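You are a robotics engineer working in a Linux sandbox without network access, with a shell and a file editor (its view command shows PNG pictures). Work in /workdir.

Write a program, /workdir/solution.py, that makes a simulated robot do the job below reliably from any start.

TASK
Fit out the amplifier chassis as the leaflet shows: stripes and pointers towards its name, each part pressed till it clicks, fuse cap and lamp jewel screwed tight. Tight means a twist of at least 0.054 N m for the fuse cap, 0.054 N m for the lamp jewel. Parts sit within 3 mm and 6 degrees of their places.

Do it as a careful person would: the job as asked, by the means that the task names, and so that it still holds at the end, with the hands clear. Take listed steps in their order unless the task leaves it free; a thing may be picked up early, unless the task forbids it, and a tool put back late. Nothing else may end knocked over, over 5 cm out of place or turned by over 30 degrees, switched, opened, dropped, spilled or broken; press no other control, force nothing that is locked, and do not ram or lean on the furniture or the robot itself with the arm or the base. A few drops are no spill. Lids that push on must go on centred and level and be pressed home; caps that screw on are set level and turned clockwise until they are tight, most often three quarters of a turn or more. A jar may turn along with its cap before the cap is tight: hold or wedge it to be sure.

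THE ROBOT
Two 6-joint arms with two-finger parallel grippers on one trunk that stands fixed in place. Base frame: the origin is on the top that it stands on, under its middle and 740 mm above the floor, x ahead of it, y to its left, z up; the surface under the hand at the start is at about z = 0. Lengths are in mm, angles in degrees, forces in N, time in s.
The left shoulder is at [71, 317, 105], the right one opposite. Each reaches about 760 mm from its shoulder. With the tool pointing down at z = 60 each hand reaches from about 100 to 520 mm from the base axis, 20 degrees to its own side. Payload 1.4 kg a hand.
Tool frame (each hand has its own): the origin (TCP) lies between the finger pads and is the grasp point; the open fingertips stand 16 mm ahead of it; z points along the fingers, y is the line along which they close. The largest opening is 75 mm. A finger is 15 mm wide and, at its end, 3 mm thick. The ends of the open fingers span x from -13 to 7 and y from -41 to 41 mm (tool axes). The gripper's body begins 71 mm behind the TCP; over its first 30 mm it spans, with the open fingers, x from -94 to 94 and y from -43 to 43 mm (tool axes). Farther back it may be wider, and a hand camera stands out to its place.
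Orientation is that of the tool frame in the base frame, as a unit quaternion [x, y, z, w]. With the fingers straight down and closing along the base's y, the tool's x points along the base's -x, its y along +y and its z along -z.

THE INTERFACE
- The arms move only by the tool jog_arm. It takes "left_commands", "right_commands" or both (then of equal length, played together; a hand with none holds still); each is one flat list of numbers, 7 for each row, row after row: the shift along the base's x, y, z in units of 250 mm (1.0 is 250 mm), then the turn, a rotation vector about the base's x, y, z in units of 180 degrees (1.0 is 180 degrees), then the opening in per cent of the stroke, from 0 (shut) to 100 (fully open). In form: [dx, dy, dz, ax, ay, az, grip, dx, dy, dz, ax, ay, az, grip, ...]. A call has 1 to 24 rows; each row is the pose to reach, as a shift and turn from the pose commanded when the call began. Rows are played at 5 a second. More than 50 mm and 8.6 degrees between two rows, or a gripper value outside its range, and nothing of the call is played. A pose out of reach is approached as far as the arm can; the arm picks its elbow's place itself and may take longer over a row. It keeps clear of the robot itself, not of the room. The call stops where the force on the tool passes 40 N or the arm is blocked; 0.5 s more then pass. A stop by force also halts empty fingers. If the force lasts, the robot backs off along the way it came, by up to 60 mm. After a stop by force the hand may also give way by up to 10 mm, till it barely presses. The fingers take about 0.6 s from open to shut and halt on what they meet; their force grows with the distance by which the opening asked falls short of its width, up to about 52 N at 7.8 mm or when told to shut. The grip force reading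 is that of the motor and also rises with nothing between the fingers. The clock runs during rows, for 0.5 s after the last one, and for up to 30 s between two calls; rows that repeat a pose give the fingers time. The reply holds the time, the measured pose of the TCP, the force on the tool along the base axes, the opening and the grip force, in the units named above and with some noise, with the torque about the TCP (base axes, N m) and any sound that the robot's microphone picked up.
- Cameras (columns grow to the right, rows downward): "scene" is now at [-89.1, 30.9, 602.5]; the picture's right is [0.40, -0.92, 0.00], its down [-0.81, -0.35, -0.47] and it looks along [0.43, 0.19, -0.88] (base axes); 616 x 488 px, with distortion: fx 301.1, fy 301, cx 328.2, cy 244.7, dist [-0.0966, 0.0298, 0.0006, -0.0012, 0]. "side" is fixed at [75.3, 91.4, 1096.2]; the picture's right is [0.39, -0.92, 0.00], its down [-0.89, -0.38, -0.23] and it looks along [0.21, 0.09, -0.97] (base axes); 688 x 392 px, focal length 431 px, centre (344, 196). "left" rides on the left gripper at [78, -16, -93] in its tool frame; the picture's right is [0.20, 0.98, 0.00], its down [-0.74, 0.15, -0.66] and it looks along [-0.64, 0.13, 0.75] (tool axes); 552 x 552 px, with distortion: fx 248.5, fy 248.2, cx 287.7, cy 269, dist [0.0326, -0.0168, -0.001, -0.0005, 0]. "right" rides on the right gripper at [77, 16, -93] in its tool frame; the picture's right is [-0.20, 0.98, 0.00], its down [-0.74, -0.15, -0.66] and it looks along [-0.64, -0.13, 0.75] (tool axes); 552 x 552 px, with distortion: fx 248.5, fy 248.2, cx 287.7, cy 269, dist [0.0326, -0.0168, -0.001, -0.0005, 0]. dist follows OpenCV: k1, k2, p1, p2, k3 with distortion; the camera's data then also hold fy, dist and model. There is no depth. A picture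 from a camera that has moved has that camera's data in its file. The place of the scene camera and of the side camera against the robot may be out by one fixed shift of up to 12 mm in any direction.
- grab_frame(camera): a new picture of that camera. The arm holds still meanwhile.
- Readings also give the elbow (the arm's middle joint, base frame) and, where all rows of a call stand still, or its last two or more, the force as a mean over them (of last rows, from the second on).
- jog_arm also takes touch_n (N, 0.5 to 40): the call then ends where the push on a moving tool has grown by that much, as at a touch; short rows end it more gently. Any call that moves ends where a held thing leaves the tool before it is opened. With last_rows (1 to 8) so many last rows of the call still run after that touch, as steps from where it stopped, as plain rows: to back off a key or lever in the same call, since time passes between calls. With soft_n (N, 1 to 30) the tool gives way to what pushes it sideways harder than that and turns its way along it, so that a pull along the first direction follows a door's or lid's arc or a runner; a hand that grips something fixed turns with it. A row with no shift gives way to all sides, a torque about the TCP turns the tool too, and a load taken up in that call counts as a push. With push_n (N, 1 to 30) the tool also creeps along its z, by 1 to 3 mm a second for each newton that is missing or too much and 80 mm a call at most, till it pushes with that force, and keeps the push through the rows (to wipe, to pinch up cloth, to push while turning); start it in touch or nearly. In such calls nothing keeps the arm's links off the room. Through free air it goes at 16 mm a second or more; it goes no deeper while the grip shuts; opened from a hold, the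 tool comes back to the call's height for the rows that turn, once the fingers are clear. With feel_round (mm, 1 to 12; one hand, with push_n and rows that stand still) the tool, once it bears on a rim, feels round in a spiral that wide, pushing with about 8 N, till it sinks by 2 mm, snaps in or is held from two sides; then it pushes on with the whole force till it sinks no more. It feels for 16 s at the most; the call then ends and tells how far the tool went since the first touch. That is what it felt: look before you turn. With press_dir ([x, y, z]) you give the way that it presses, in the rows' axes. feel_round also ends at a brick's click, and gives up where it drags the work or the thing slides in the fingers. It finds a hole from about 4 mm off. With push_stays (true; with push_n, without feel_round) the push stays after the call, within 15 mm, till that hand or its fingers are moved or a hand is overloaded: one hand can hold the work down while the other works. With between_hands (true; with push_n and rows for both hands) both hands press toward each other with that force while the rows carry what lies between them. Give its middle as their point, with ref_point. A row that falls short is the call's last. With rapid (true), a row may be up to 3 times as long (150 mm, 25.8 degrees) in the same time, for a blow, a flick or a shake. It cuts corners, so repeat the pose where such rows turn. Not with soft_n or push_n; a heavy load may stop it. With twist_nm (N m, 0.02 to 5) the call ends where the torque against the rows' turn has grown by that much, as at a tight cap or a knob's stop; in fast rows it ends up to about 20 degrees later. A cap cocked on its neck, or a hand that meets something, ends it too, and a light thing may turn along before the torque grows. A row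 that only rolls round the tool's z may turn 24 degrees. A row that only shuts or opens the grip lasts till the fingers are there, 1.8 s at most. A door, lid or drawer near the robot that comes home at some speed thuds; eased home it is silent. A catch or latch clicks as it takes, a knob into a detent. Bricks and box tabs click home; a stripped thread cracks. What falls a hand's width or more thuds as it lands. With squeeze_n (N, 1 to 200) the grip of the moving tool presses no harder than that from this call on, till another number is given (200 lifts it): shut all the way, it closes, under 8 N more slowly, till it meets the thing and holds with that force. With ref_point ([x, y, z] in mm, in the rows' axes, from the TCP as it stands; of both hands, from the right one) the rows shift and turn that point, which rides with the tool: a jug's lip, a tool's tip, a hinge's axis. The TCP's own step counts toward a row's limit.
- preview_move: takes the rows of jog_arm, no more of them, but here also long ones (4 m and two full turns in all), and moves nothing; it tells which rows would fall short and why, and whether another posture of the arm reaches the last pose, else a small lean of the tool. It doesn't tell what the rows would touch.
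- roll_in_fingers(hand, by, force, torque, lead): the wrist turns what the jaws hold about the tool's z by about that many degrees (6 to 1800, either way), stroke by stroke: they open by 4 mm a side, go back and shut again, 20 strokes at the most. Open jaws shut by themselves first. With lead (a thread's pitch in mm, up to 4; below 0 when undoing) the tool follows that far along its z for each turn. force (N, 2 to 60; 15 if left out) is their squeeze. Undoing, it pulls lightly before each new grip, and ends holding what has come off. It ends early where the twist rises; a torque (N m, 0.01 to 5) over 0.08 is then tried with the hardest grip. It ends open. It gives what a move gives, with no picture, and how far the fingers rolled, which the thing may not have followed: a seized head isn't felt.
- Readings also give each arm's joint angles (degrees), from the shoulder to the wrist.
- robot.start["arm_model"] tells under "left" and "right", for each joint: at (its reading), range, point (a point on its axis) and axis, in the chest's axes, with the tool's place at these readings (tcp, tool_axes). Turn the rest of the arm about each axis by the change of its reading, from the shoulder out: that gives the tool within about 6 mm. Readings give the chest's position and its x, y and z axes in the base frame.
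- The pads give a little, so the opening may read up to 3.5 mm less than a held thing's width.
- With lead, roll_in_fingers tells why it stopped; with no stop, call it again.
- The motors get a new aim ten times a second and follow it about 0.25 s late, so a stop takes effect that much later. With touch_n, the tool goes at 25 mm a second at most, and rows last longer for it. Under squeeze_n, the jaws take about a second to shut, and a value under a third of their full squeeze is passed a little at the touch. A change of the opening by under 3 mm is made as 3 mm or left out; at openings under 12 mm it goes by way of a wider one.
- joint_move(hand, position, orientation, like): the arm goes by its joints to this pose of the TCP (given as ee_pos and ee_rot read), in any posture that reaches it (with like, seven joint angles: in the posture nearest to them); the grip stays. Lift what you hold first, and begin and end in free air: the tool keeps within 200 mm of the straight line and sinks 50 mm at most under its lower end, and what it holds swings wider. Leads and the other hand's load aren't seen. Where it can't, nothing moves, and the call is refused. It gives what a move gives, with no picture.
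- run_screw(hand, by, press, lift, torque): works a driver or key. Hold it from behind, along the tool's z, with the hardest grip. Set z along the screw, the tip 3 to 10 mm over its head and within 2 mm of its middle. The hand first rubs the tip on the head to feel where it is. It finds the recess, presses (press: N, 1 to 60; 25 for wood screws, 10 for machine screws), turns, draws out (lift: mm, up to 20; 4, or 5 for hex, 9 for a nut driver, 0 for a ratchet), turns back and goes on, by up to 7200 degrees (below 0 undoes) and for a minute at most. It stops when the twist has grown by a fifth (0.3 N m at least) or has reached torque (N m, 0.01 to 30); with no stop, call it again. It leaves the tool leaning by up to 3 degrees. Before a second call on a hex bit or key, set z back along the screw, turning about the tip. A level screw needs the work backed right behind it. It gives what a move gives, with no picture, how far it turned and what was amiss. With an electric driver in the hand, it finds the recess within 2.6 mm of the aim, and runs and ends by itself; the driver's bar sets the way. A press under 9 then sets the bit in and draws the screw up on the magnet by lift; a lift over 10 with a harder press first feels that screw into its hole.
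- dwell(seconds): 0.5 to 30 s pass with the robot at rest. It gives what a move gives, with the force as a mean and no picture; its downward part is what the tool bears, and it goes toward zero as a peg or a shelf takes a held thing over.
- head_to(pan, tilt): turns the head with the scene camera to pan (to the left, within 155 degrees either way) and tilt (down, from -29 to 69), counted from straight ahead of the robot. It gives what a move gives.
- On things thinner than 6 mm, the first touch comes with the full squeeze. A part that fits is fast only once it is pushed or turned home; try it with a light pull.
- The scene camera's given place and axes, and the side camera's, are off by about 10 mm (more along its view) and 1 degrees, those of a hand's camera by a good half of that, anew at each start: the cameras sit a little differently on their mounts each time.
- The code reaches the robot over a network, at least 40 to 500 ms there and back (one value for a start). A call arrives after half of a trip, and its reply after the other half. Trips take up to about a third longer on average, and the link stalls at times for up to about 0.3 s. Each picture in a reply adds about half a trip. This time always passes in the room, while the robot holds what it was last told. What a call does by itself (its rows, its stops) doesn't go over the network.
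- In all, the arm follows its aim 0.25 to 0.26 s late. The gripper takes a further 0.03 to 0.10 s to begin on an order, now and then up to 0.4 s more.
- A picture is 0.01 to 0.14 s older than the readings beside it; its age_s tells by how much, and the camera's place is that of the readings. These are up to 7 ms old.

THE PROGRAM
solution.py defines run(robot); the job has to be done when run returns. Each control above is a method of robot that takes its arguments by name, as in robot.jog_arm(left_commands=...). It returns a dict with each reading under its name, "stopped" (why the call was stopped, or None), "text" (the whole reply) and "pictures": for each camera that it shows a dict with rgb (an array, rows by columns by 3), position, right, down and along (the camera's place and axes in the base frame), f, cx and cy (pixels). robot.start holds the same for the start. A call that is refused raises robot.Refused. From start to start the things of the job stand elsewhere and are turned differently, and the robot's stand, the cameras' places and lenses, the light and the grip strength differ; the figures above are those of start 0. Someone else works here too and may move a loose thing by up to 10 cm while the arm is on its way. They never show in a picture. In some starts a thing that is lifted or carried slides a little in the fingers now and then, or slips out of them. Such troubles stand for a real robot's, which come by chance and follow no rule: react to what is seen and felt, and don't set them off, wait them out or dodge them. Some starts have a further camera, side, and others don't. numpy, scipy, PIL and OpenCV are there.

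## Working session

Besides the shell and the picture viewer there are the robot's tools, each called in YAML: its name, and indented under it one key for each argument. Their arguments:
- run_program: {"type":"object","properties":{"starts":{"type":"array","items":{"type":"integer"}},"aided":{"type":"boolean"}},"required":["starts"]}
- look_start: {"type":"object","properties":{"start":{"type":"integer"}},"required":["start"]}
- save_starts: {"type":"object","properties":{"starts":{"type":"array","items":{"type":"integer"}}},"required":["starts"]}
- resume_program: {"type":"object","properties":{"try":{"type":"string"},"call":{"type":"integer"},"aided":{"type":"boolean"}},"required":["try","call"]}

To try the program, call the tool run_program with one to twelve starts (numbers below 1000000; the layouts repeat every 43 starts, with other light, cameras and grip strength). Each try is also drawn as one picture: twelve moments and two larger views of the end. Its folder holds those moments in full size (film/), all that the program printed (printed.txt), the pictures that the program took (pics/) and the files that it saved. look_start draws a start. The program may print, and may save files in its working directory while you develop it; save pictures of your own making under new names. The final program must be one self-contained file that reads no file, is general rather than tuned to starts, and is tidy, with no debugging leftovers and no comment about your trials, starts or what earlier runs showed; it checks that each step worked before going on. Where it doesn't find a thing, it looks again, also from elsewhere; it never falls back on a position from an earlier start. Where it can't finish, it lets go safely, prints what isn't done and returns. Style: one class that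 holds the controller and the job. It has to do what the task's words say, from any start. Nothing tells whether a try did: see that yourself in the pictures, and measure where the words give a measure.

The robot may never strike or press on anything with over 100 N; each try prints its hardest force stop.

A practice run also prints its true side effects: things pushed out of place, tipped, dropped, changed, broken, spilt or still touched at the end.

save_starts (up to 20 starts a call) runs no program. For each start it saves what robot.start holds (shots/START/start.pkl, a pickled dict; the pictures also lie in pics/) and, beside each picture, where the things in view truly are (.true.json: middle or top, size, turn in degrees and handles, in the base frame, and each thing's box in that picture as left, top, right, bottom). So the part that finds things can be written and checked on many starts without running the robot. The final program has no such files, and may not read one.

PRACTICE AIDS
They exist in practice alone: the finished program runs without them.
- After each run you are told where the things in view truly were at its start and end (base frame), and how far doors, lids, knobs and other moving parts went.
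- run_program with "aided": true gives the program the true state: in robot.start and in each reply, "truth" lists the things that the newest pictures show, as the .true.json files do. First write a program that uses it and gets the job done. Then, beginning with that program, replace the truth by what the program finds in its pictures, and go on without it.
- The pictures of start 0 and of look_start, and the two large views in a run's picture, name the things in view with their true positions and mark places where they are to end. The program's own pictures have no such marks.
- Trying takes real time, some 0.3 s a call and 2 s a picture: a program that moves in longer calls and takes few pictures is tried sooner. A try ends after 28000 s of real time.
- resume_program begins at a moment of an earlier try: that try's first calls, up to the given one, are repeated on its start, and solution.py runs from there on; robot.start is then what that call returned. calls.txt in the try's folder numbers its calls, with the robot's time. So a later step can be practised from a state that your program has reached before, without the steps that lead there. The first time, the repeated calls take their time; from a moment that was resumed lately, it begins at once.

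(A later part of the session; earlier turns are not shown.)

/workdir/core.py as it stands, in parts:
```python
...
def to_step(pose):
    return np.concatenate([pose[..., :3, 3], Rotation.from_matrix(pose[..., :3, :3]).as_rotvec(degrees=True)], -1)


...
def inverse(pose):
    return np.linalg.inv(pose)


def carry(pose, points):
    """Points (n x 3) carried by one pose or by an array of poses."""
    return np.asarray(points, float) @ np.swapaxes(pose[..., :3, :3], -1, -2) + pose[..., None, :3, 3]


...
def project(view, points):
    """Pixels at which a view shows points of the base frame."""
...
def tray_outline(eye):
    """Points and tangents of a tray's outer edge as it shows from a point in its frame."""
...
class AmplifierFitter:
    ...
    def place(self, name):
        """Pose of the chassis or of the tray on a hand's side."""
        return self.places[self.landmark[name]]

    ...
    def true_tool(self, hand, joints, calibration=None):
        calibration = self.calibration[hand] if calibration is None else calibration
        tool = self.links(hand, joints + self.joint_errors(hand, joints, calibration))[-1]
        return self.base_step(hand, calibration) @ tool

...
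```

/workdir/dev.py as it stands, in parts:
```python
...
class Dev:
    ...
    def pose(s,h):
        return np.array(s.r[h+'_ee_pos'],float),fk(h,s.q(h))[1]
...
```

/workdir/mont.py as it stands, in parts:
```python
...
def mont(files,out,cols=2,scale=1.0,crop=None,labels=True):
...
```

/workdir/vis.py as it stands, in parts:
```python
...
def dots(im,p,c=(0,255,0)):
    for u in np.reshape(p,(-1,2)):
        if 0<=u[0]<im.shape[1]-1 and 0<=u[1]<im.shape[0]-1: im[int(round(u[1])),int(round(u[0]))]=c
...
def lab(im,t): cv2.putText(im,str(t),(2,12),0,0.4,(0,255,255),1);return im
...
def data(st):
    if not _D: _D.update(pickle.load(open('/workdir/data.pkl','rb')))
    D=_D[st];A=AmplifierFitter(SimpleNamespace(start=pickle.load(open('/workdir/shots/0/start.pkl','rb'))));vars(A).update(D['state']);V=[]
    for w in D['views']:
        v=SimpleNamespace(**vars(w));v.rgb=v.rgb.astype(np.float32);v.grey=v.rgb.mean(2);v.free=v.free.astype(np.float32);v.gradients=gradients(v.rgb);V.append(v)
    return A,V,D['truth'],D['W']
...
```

View /workdir/v/a.png

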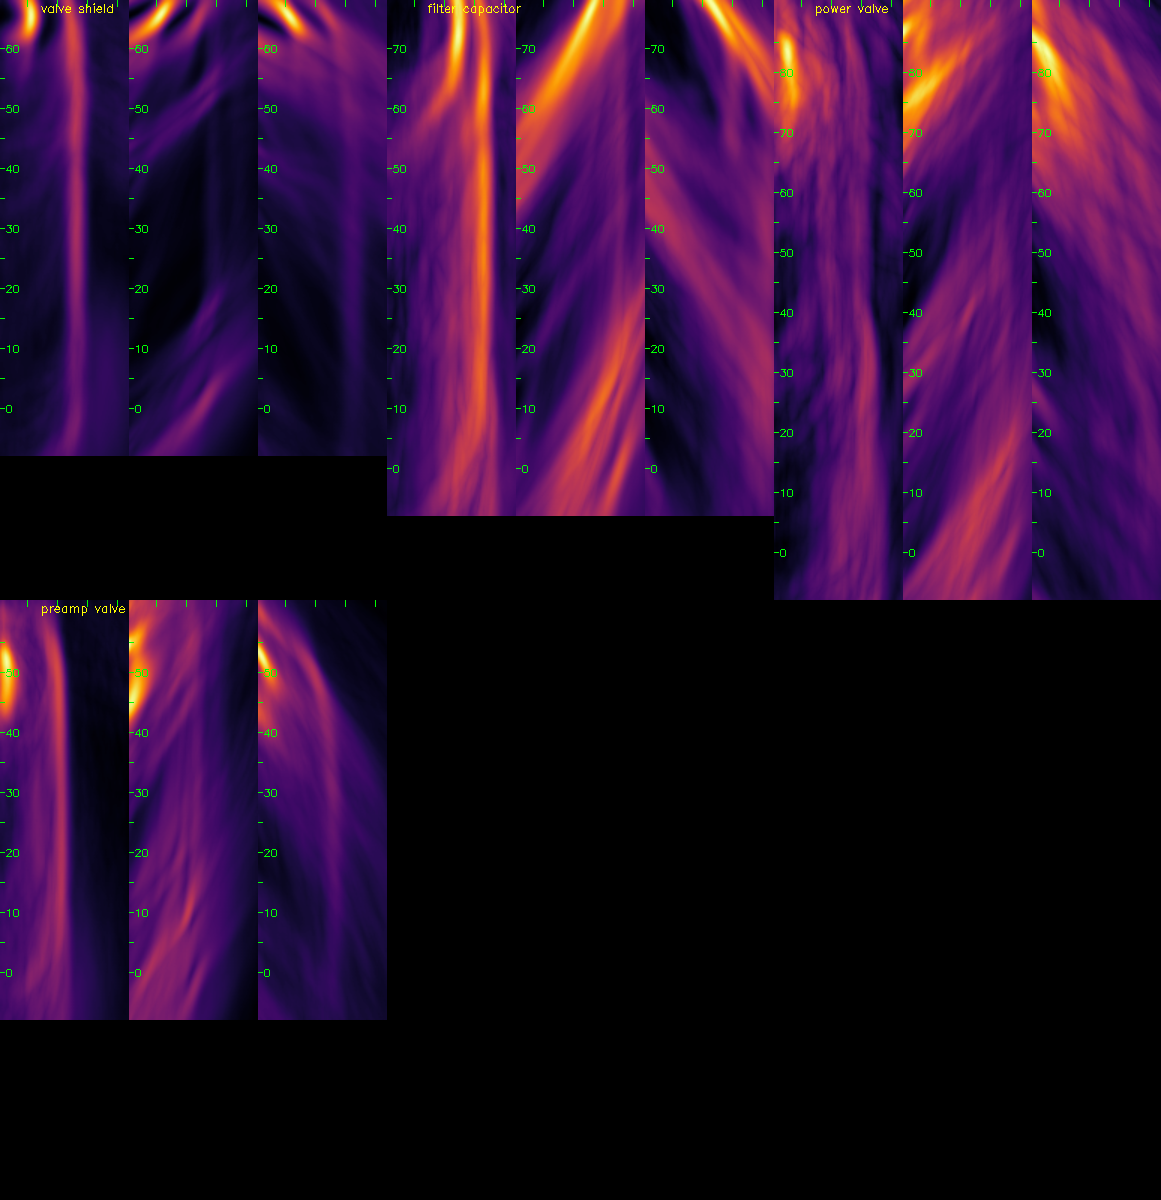

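View /workdir/v/b.png

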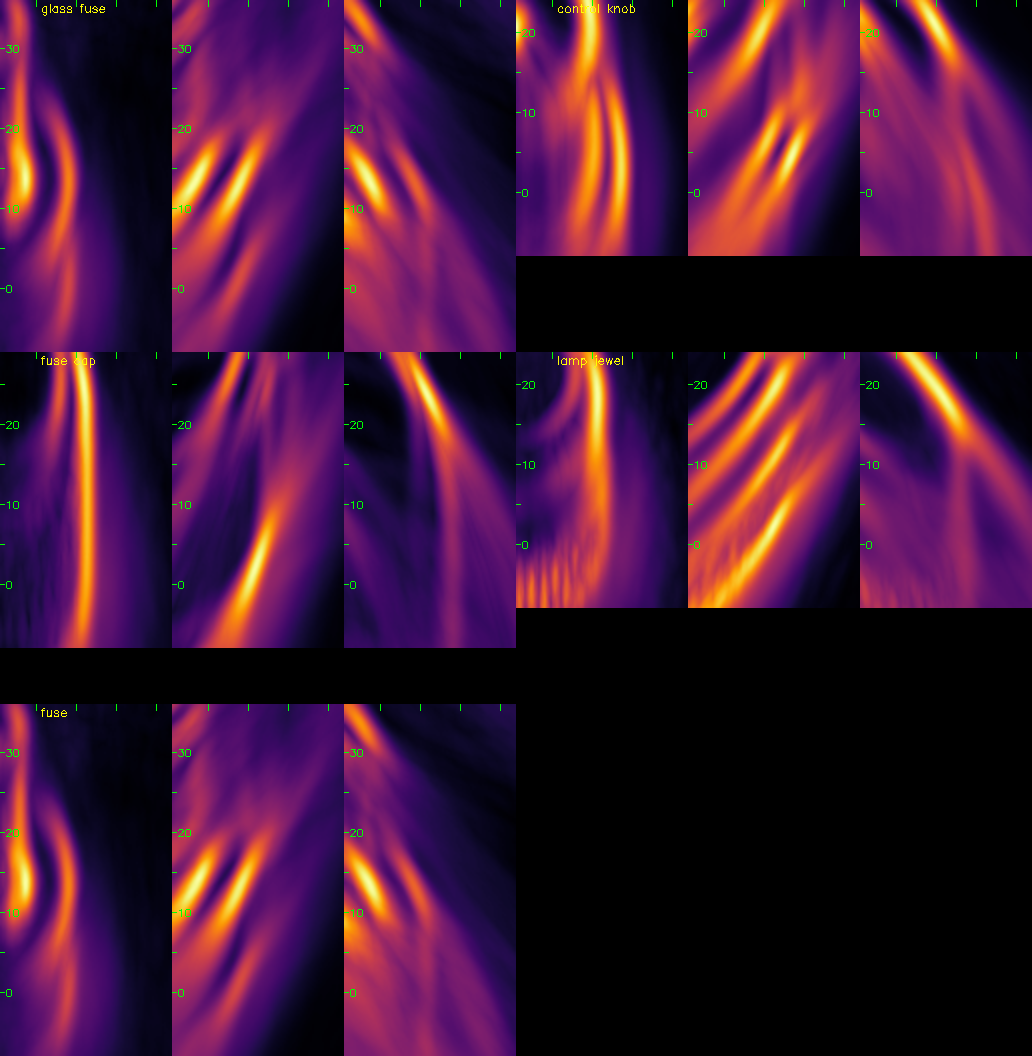

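```bash
cd /workdir; python3 - <<'E'
from vis import *
ims=[]
for st in (15,42):
    A,V,T,W=data(st)
    for k,v in enumerate(V):
        g=to_step(inverse(A.true_tool(v.hand,v.joints))@v.tool)
        if v.hand=='left': print(k,v.marks,getattr(v,'tray_support',0),g,getattr(v,'tray_colour',0))
        if v.hand=='left' and k in ((11,12,13) if st==15 else (12,13,15)):
            im=v.rgb.astype(np.uint8)[...,::-1].copy();T=A.place('left');p,t=tray_outline(carry(inverse(T),[v.pose[:3,3]])[0]);dots(im,project(v,carry(T,p)))
            ims.append(lab(im[::-1,::-1][200:].copy(),f'{st} {k} {v.tray_support}'))
mont.mont(ims,'v/a.png',3)
E
```

```text
8 15 {'left': (0.49, 47)} [ 1.83  0.49 -0.13 -0.02 -0.01  0.05] [112.07 108.92 108.85]
9 11 {} [-0.18  0.88 -0.39 -0.14 -0.1  -0.19] 0
10 12 {} [ 0.12  0.22  0.1   0.3  -0.04 -0.03] 0
11 0 {'left': (0.75, 102)} [ 0.84  0.92 -0.15 -0.05  0.03  0.01] [94.39 92.79 92.57]
12 0 {'left': (0.74, 72)} [ 1.26  0.18 -0.4   0.05 -0.03 -0.04] [113.77 110.   107.84]
13 0 {'left': (0.87, 85)} [-0.61  0.69  0.12  0.01  0.18 -0.1 ] [113.11 109.8  108.23]
14 0 {'left': (0.72, 90)} [ 0.37  1.31  0.14 -0.11 -0.02 -0.15] [86.77 84.44 84.37]
15 0 {'left': (0.7, 110)} [ 1.28 -0.25 -0.16 -0.1  -0.06 -0.07] [118.88 115.01 112.69]
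16 0 {'left': (0.84, 130)} [-1.32  0.66 -0.13  0.17 -0.08 -0.07] [109.69 105.71 105.2 ]
17 0 {'left': (0.82, 73)} [ 0.86  0.56 -0.29  0.03 -0.04 -0.03] [107.98 104.83 103.49]
8 15 {'left': (0.45, 39)} [-0.37  0.06 -0.19  0.04  0.04 -0.09] [108.78 104.74 108.07]
9 12 {} [-1.08 -0.53  0.2   0.08 -0.1  -0.03] 0
10 15 {} [-1.22 -0.44 -0.04  0.05 -0.04  0.09] 0
11 0 {'left': (0.76, 104)} [-0.38 -0.37 -0.25  0.15 -0.17  0.01] [97.03 93.49 96.48]
12 0 {'left': (0.8, 84)} [0.24 0.11 0.19 0.02 0.08 0.03] [106.45 101.5  103.31]
13 7 {'left': (0.66, 89)} [-0.15  0.03 -0.25  0.05  0.08  0.03] [105.63 101.12 102.19]
14 0 {'left': (0.76, 109)} [-0.12  0.14  0.16 -0.05  0.01 -0.07] [94.32 90.48 92.86]
15 0 {'left': (0.72, 74)} [ 0.19  0.07  0.03 -0.02  0.08  0.03] [105.44 100.29 102.12]
16 0 {'left': (0.79, 89)} [-0.13  0.42  0.15 -0.08 -0.05 -0.05] [96.09 93.09 96.41]
17 0 {'left': (0.67, 62)} [ 0.03  0.26  0.02 -0.1   0.02  0.06] [116.67 111.57 113.86]
```

View /workdir/v/a.png

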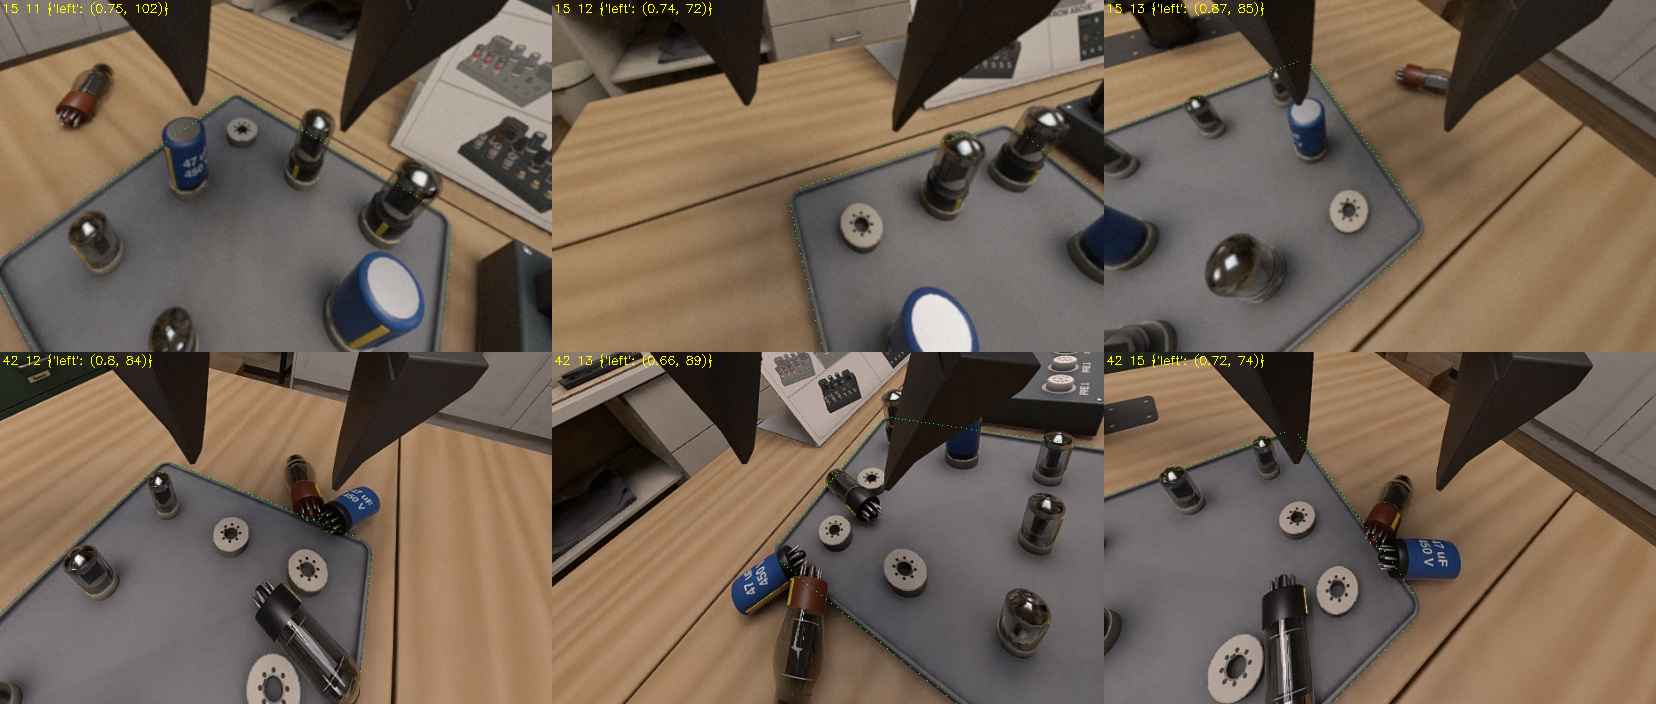

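```bash
cd /workdir; ls; wc -l src/*; cat src/a_head.py src/b_const.py
```

```text
__pycache__
build.py
core.py
data.pkl
dev.py
devfit.py
err.py
fake.py
fing.py
fm.pkl
kin0.py
lab.py
marks.py
mkdata.py
mont.py
pics
poses6.pkl
prof.pkl
prof.py
runs
sfm.pkl
sfm.py
shots
solution.py
src
start0
t1.py
t2.py
t3.py
t4.py
t5.py
t6.py
t7.py
t8.py
tab.py
tab2.py
v
views6.pkl
vis.py
   13 src/a_head.py
   62 src/b_const.py
  294 src/c_math.py
  187 src/d_class.py
  121 src/e_plan.py
  277 src/f_see.py
  954 total
"""Fits out the valve amplifier chassis as the leaflet shows."""
from types import SimpleNamespace

import cv2
import numpy as np
from PIL import Image, ImageDraw, ImageFont
from scipy.linalg import block_diag
from scipy.optimize import least_squares
from scipy.spatial.transform import Rotation

HANDS = {"left": -1, "right": 1}

Setback = RuntimeError
# ---------------------------------------------------------------- the robot (mm, degrees)

OPEN = 75.0
TCP_OFFSET = (44.0, 0.0, 166.3)
# Calibration of an arm: six joint offsets, the step from the camera's nominal tool frame to the
# true one, how far joints 2 to 5 sag for each metre of lever that the hand's weight has, the base's step.
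CALIBRATION_MEAN = np.array([0.0] * 12 + [0.9, 0.9, 5.4, 3.3] + [0.0, 0.0, 0.0, 0.0, -0.8])
CALIBRATION_SPREAD = np.array([2.0] * 6 + [5.0] * 3 + [0.6] * 3 + [0.5, 0.6, 1.5, 1.5] + [12.0] * 3 + [0.5, 0.6])
# What the calibration leaves unexplained at the TCP, mostly play in the joints.
WOBBLE = np.array([0.6, 0.6, 0.4, 0.2, 0.2, 0.2])
# A fading shake of all joints leaves them in the middle of their friction.
SHAKE = np.outer([0.6, 0.6, -0.5, -0.5, 0.4, 0.4, -0.3, -0.3, 0.2, 0.2, -0.1, -0.1, 0, 0], [1, 1, -1, 1, 1, 1])
# Outline of the finger on the camera's side and of the other one: tool x, depth behind the pad, tool z.
FINGER_OUTLINES = (
    np.array([(-53.4, 2.5, -37.9), (-17.5, 0, 1), (-4.9, 0, 15.2), (5.4, 0, 15), (5, 2.9, 16.8),
              (5.3, 7.8, -11.2), (5.1, 25, -51.9)]),
    np.array([(-53.9, 2.4, -37.5), (-18.1, 0, 2), (-5.6, 0, 16), (4.6, 0, 16.1), (5.6, 2.4, 16),
              (5.6, 7.3, -11.2), (5.5, 22.6, -47.8), (4.2, 24.4, -59.8)]))
FINGER_ROOT = np.array([(6, 0, -17), (6, 4, -63), (6, 27, -63), (-62, 3, -57)])
# Cuts through a finger: tool z, its far edge's x, its thickness at the near and at the far edge.
FINGER_CUTS = np.array([(16, -5, 3, 3), (-2, -17, 6, 4), (-14, -28, 8, 5), (-41, -52, 20, 8), (-54, -52, 25, 20),
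                        (-66, -52, 27, 25)])
# The gripper's body, the fingers' rail, the camera and the wrist: from and to along tool x, y and z.
HAND_BOXES = ((-94, 10, -43, 43, -125, -70), (-70, 10, -62, 62, -85, -68), (10, 96, -43, 43, -120, -71),
              (-84, -4, -40, 40, -200, -125))
PARKED = np.array([-70.0, -15.0, 95.0, 70.0, 90.0, 0.0])

# ---------------------------------------------------------------- the map of heights

MAP_CORNER = np.array([-300.0, -1000.0])
MAP_CELL = 2.0
MAP_SHAPE = (650, 1000)
MARGINS = np.array([0, 2, 4, 6, 10, 14, 20, 28])

# ---------------------------------------------------------------- the chassis (origin: middle of its top)

CHASSIS_TOP = 50.0
MARK_PITCH = 0.5
# Pin holes of a socket: radius of their ring, radius of a hole, their angles.
PIN_RINGS = {"octal": (8.73, 1.3, 22.5 + 45 * np.arange(8)), "noval": (5.95, 1.0, 36 * np.arange(-4, 5))}
# Names and sockets that a camera finds its place by: what, where, width, height.
MARKS = (
    ("FILTER", (43.0, 31.27, 0), 30.7, 6.6), ("FILTER", (43.0, -30.7, 0), 30.7, 6.6),
    ("RECT", (-28.92, 107.6, 0), 23.6, 6.3), ("POWER", (-28.83, 40.05, 0), 31.2, 6.2),
    ("POWER", (-28.83, -27.9, 0), 31.2, 6.2), ("FUSE 2A", (-24.85, -83.02, 0), 31.0, 5.6),
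    ("PILOT", (-36.9, -128.2, 0), 25.6, 6.4), ("PRE 1", (-91.03, 122.76, 0), 25.8, 6.5),
    ("PRE 2", (-90.87, 70.04, 0), 25.4, 6.5), ("PRE 3", (-90.9, 17.9, 0), 25.0, 6.4),
    ("GAIN", (-90.9, -31.7, 0), 21.2, 6.2), ("TONE", (-90.85, -77.45, 0), 23.8, 6.4),
    ("LEVEL", (-90.87, -123.9, 0), 29.0, 6.6),
    *(("octal", (x, y, 14), 22, 21) for x, y in ((72, 31), (72, -31), (0, 108), (0, 40), (0, -28))),
    *(("noval", (-70, y, 11), 17, 16) for y in (122, 70, 18)))

# The chassis' box and transformers, the trays and the bin beside them: from and to along x and y, top.
FURNITURE = ((-109, 109, -148, 148, 0), (42, 102, 72, 142, 56), (42, 102, -142, -72, 56), (-170, 160, -760, -462, 25))
TRAY_HALF = (129.8, 135.1)
TRAY_OFFSET = 310.0
TRAY_FLOOR = 5.0
TRAY_RIM = 12.7
TRAY_EDGE = 2.0
# What stands up from the chassis' top: place, radius, height.
FIXTURES = (*((place[:2], 17.5 if name == "octal" else 11, place[2]) for name, place, _, _ in MARKS if name in PIN_RINGS),
            ((-4, -83), 7, 20.5), ((-16, -128), 7, 13.5), *(((-70, y), 3, 15) for y in (-32, -78, -124)))
```

```bash
cd /workdir; cat src/c_math.py
```

```text
# ---------------------------------------------------------------- poses


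def shift(x, y, z):
    """Pose (4 x 4) that only shifts; the arguments may be arrays."""
    offset = np.stack(np.broadcast_arrays(x, y, z), -1)
    pose = np.tile(np.eye(4), offset.shape[:-1] + (1, 1))
    pose[..., :3, 3] = offset
    return pose


def turn(axis, degrees):
    """Pose that only turns about the axis "x", "y" or "z"."""
    angle = np.radians(degrees)
    i, j = {"x": (1, 2), "y": (2, 0), "z": (0, 1)}[axis]
    pose = np.tile(np.eye(4), np.shape(angle) + (1, 1))
    pose[..., i, i] = pose[..., j, j] = np.cos(angle)
    pose[..., j, i] = np.sin(angle)
    pose[..., i, j] = -np.sin(angle)
    return pose


def to_pose(step):
    """Pose from a shift (mm) and a rotation vector (degrees)."""
    step = np.array(step, float)
    pose = shift(*step[..., :3].T)
    pose[..., :3, :3] = Rotation.from_rotvec(step[..., 3:], degrees=True).as_matrix()
    return pose


def to_step(pose):
    return np.concatenate([pose[..., :3, 3], Rotation.from_matrix(pose[..., :3, :3]).as_rotvec(degrees=True)], -1)


def small_step(pose):
    """Like to_step, for turns of a few degrees and arrays of any shape."""
    skew = pose[..., :3, :3] - np.swapaxes(pose[..., :3, :3], -1, -2)
    return np.concatenate([pose[..., :3, 3], np.degrees(skew[..., [2, 0, 1], [1, 2, 0]]) / 2], -1)


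def inverse(pose):
    return np.linalg.inv(pose)


def carry(pose, points):
    """Points (n x 3) carried by one pose or by an array of poses."""
    return np.asarray(points, float) @ np.swapaxes(pose[..., :3, :3], -1, -2) + pose[..., None, :3, 3]


def unit(vector):
    return vector / np.maximum(np.linalg.norm(vector, axis=-1, keepdims=True), 1e-9)


def wrapped(degrees):
    return (degrees + 180) % 360 - 180


def heading(vector):
    return np.degrees(np.arctan2(vector[..., 1], vector[..., 0]))


# ---------------------------------------------------------------- pictures


def project(view, points):
    """Pixels at which a view shows points of the base frame."""
    local = (np.asarray(points, float) - view.pose[:3, 3]) @ view.pose[:3, :3]
    x, y = np.moveaxis(np.clip(local[..., :2] / np.maximum(local[..., 2:], 1e-3), -1.7, 1.7), -1, 0)
    k1, k2, p1, p2, k3 = view.dist
    r2 = x * x + y * y
    gain = 1 + r2 * (k1 + r2 * (k2 + r2 * k3))
    bent = [x * gain + 2 * p1 * x * y + p2 * (r2 + 2 * x * x), y * gain + p1 * (r2 + 2 * y * y) + 2 * p2 * x * y]
    return np.stack(bent, -1) * view.focal + view.centre


def sample(image, pixels):
    """Values of an image at an array of pixels; zero outside of it."""
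    flat = np.asarray(pixels, np.float32).reshape(-1, 2)
    padded = np.zeros((len(flat) // 1024 + 1, 1024, 2), np.float32)
    padded.reshape(-1, 2)[:len(flat)] = flat
    values = cv2.remap(image, padded, None, cv2.INTER_LINEAR)
    return values.reshape(-1, *image.shape[2:])[:len(flat)].reshape(pixels.shape[:-1] + image.shape[2:])


def gradients(image):
    smooth = cv2.GaussianBlur(image, (0, 0), 0.7)
    return [np.atleast_3d(cv2.Sobel(smooth, -1, 1 - k, k, scale=1 / 8)) for k in (0, 1)]


def in_sight(view, points):
    return sample(view.free, project(view, points)) > 0.99


def pixel_slopes(view, frame, points):
    """How the pixels of points move (n x 2 x 6) as their frame takes a small step."""
    nudged = frame @ to_pose(np.eye(6) * 0.01)
    return np.moveaxis(project(view, carry(nudged, points)) - project(view, carry(frame, points)), 0, -1) / 0.01


def level_grid(centre, half_x, half_y, pitch):
    """Level grid of points, laid out as seen from the front: rows run towards -x, columns towards -y."""
    x, y = (np.arange(round(h / pitch), -round(h / pitch) - 1, -1) * pitch for h in (half_x, half_y))
    return np.stack(np.broadcast_arrays(x[:, None], y[None, :], 0.0), -1) + centre


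def peak_offset(before, at, after):
    """Where a parabola through three values peaks, in steps from the middle one."""
    return np.clip((after - before) / np.maximum(2 * (2 * at - before - after), 1e-9), -0.5, 0.5)


def search(score, spread, rounds=5, samples=1500):
    """Cross-entropy search round zero for the step with the highest score."""
    rng = np.random.default_rng(0)
    steps = rng.normal(size=(samples, len(spread))) * spread
    steps[0] = 0
    for _ in range(rounds):
        elite = steps[np.argsort(-score(steps))[:samples // 40]]
        steps = elite[rng.integers(len(elite), size=samples) * rng.integers(2, size=samples)]
        steps = steps + rng.normal(size=(samples, len(elite))) @ (elite - elite.mean(0)) * 0.7 / np.sqrt(len(elite))
        steps[:len(elite)] = elite
    return steps[np.argmax(score(steps))]


def mark_picture(name, width, height):
    """What a name or a socket of the chassis looks like from above, and the mask of what counts."""
    fine = MARK_PITCH / 8
    grid = level_grid(0, height / 2 + 1.5, width / 2 + 1, MARK_PITCH)
    rows, columns = grid.shape[:2]
    canvas = np.zeros((rows * 8, columns * 8), np.float32)
    mask = np.ones((rows, columns), np.float32)
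    if name in PIN_RINGS:
        radius, hole, angles = PIN_RINGS[name]
        for angle in np.radians(angles):
            spot = np.array(canvas.shape[::-1]) / 2 - 0.5 - radius / fine * np.array([np.sin(angle), np.cos(angle)])
            cv2.circle(canvas, np.round(spot * 16).astype(int), round(hole / fine * 16), -1, -1, shift=4)
        mask *= np.abs(np.linalg.norm(grid, axis=-1) - radius - 0.5) < 2.8
    else:
        sheet = Image.new("L", (700, 140))
        ImageDraw.Draw(sheet).text((20, 10), name, 255, ImageFont.load_default(90), stroke_width=4)
        size = (2 * round(width / fine / 2), 2 * round(height / fine / 2))
        top, left = (canvas.shape[0] - size[1]) // 2, (canvas.shape[1] - size[0]) // 2
        canvas[top:top + size[1], left:left + size[0]] = np.array(sheet.crop(sheet.getbbox()).resize(size)) / 255
    return cv2.GaussianBlur(cv2.resize(canvas, (columns, rows), interpolation=cv2.INTER_AREA), (0, 0), 1.0), mask


def edge_candidates(view, pixels, normals, signs, reach):
    """The four clearest edges along each normal: their offsets (px) and weights.

    A sign of 1 asks for an edge that is brighter along the normal, -1 for a darker one, 0 for either."""
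    steps = np.arange(-reach - 0.5, reach + 0.6, 0.5)
    spots = pixels[:, None] + normals[:, None] * steps[:, None]
    along = normals[:, None, ::-1] * [1, -1]
    gx, gy = (sum(sample(g, spots + k * along) for k in (-1, 0, 1)) / 3 for g in view.gradients)
    across = gx * normals[:, None, :1] + gy * normals[:, None, 1:]
    strength = np.linalg.norm(across, axis=-1)
    aligned = strength ** 2 / ((gx ** 2 + gy ** 2).sum(-1) + 1e-6)
    weight = aligned ** 3 * strength ** 2 / (strength ** 2 + 4.0 ** 2) * (across.sum(-1) * signs[:, None] >= 0)
    before, at, after = strength[:, :-2], strength[:, 1:-1], strength[:, 2:]
    weight = weight[:, 1:-1] * (at > before) * (at >= after)
    offset = steps[1:-1] + 0.5 * peak_offset(before, at, after)
    best = np.argsort(-weight, axis=1)[:, :4]
    return np.take_along_axis(offset, best, 1), np.take_along_axis(weight, best, 1)


def fit_outline(outlines, spread, reaches=(12, 5, 2.5), mean=None):
    """Fits the step of a rigid thing's frame that lays its outline on the edges of one or more views.

    outlines(step) gives (view, frame, points, tangents, signs) for each view. Returns the step,
    the information that the edges give on it and the share of the outline that lies on an edge."""
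    spread = np.maximum(spread, 1e-3)
    mean = np.zeros(6) if mean is None else mean
    step, information, support = np.zeros(6), np.zeros((6, 6)), 0.0
    for reach in reaches:
        found = []
        for view, frame, points, tangents, signs in outlines(step):
            if len(points):
                pixels = project(view, carry(frame, points))
                normals = unit(project(view, carry(frame, points + 0.1 * tangents)) - pixels)[:, ::-1] * [1, -1]
                slopes = np.einsum("ni,nij->nj", normals, pixel_slopes(view, frame, points))
                found.append((slopes, *edge_candidates(view, pixels, normals, signs, reach)))
        if not found:
            return step, np.zeros((6, 6)), 0.0
        slopes, offsets, weights = (np.concatenate(column) for column in zip(*found))
        move = np.zeros(6)
        if reach > 3:
            lags = np.arange(-reach - 3, reach + 3.1, 0.25)
            table = (weights[..., None] * np.exp(-0.5 * ((lags - offsets[..., None]) / (0.4 + reach / 12)) ** 2)).max(1)

            def score(moves):
                index = np.clip(np.round((moves @ slopes.T - lags[0]) * 4).astype(int), 0, len(lags) - 1)
                prior = (((step + moves - mean) / spread) ** 2).sum(1)
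                return table[np.arange(len(table)), index].sum(1) - 0.004 * len(table) * prior

            pixel_gain = np.sqrt((slopes ** 2).mean(0)) + 1e-9
            move = search(score, np.minimum(spread, 0.6 * reach / pixel_gain))
        for sigma in (1.0, 0.8, 0.6, 0.5, 0.5):
            gaps = offsets - (slopes @ move)[:, None]
            pull = weights * np.exp(-0.5 * (gaps / sigma) ** 2)
            support = pull.max(1).mean()
            pull = pull / (pull.sum(1, keepdims=True) + 0.15)
            information = slopes.T * pull.sum(1) @ slopes
            move = move + np.linalg.solve(information + np.diag(spread ** -2.0),
                                          slopes.T @ (pull * gaps).sum(1) - (step + move - mean) / spread ** 2)
        step = to_step(to_pose(step) @ to_pose(move))
    return step, information, support


# ---------------------------------------------------------------- shapes


def spread_along(line, pitch):
    """Points at most a pitch apart along a polyline."""
    line = np.asarray(line, float)
    pieces = [np.linspace(a, b, int(np.linalg.norm(b - a) / pitch) + 1, endpoint=False) for a, b in zip(line, line[1:])]
    return np.vstack(pieces + [line[-1:]])


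def turned_points(profile, pitch):
    """Points on the body that a profile (radius, height) sweeps round the z axis."""
    rings = []
    for radius, height in spread_along(profile, pitch):
        angles = np.linspace(0, 2 * np.pi, int(2 * np.pi * radius / pitch) + 1, endpoint=False)
        rings.append(np.stack([radius * np.cos(angles), radius * np.sin(angles), np.full_like(angles, height)], 1))
    return np.vstack(rings)


def box_points(x0, x1, y0, y1, z0, z1, pitch):
    """Points on the faces of a box."""
    axes = [np.linspace(a, b, int(np.ceil((b - a) / pitch)) + 1) for a, b in ((x0, x1), (y0, y1), (z0, z1))]
    points = np.stack(np.meshgrid(*axes), -1).reshape(-1, 3)
    return points[(np.isclose(points, (x0, y0, z0)) | np.isclose(points, (x1, y1, z1))).any(1)]


def gripper_points(opening):
    """Points on those faces of the hand that can meet something, in the tool frame."""
    points = []
    for z, far, near_depth, far_depth in spread_along(FINGER_CUTS, 12):
        for share in np.linspace(0, 1, int((8 - far) / 14) + 2):
            x, depth = 8 + share * (far - 8), near_depth + share * (far_depth - near_depth)
            points += [(x, side * (opening / 2 + d), z) for side in (-1, 1) for d in (0, depth)]
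    for x0, x1, y0, y1, z0, z1 in HAND_BOXES:
        if z1 > -100:
            points += list(box_points(x0, x1, y0, y1, z1, z1, 16))
        points += list(spread_along([(x0, y0, z0), (x1, y0, z0), (x1, y1, z0), (x0, y1, z0), (x0, y0, z0)], 30))
    return np.array(points)


def tray_outline(eye):
    """Points and tangents of a tray's outer edge as it shows from a point in its frame."""
    points, tangents = [], []
    for outward in np.array([(1, 0, 0), (0, 1, 0), (-1, 0, 0), (0, -1, 0)]):
        tangent = np.cross([0, 0, 1], outward)
        half, length = np.abs(outward[:2]) @ TRAY_HALF, np.abs(tangent[:2]) @ TRAY_HALF - 14
        sight = unit(np.array([eye @ outward - half, eye[2]]))
        height = TRAY_RIM / 2 if sight[0] > 0 else TRAY_RIM - TRAY_EDGE
        middle = outward * (half - TRAY_EDGE * (1 - sight[1])) + [0, 0, height - TRAY_EDGE * sight[0]]
        points += [middle + t * tangent for t in np.linspace(-length, length, 40)]
        tangents += [tangent] * 40
    return np.array(points), np.array(tangents)


def map_cells(points):
    cells = np.rint((np.nan_to_num(points[..., :2]) - MAP_CORNER) / MAP_CELL).astype(np.int32)
    return cells[..., 0].clip(0, MAP_SHAPE[0] - 1) * MAP_SHAPE[1] + cells[..., 1].clip(0, MAP_SHAPE[1] - 1)


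def height_layers(clouds):
    """For each margin, the height above which a point is that far clear of the table and of all the clouds."""
    heights = np.zeros(MAP_SHAPE, np.float32)
    for cloud in clouds:
        np.maximum.at(heights.reshape(-1), map_cells(cloud), cloud[:, 2].astype(np.float32))
    layers = [heights]
    for growth in np.diff(MARGINS):
        size = 2 * round(growth / MAP_CELL) + 1
        layers.append(cv2.dilate(layers[-1], cv2.getStructuringElement(cv2.MORPH_ELLIPSE, (size, size))) + float(growth))
    return np.array(layers).reshape(len(MARGINS), -1)


def clearance(layers, poses, points):
    """For each pose, the largest margin that all the points keep when it carries them; below 0 if they sink in."""
    shape, poses = poses.shape[:-2], poses.reshape(-1, 4, 4).astype(np.float32)
    result = np.empty(len(poses))
    for first in range(0, len(poses), 1000):
        chunk = poses[first:first + 1000]
        placed = np.asarray(points, np.float32) @ np.swapaxes(chunk[:, :3, :3], 1, 2) + chunk[:, None, :3, 3]
        cells, heights = map_cells(placed), placed[..., 2]
        found = np.minimum((heights - layers[0][cells]).min(1), 0)
        clear = np.flatnonzero(found >= 0)
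        for margin, layer in zip(MARGINS[1:], layers[1:]):
            clear = clear[(heights[clear] >= layer[cells[clear]]).all(1)]
            found[clear] = margin
        result[first:first + 1000] = found
    return np.nan_to_num(result, nan=-99.0).reshape(shape)
```

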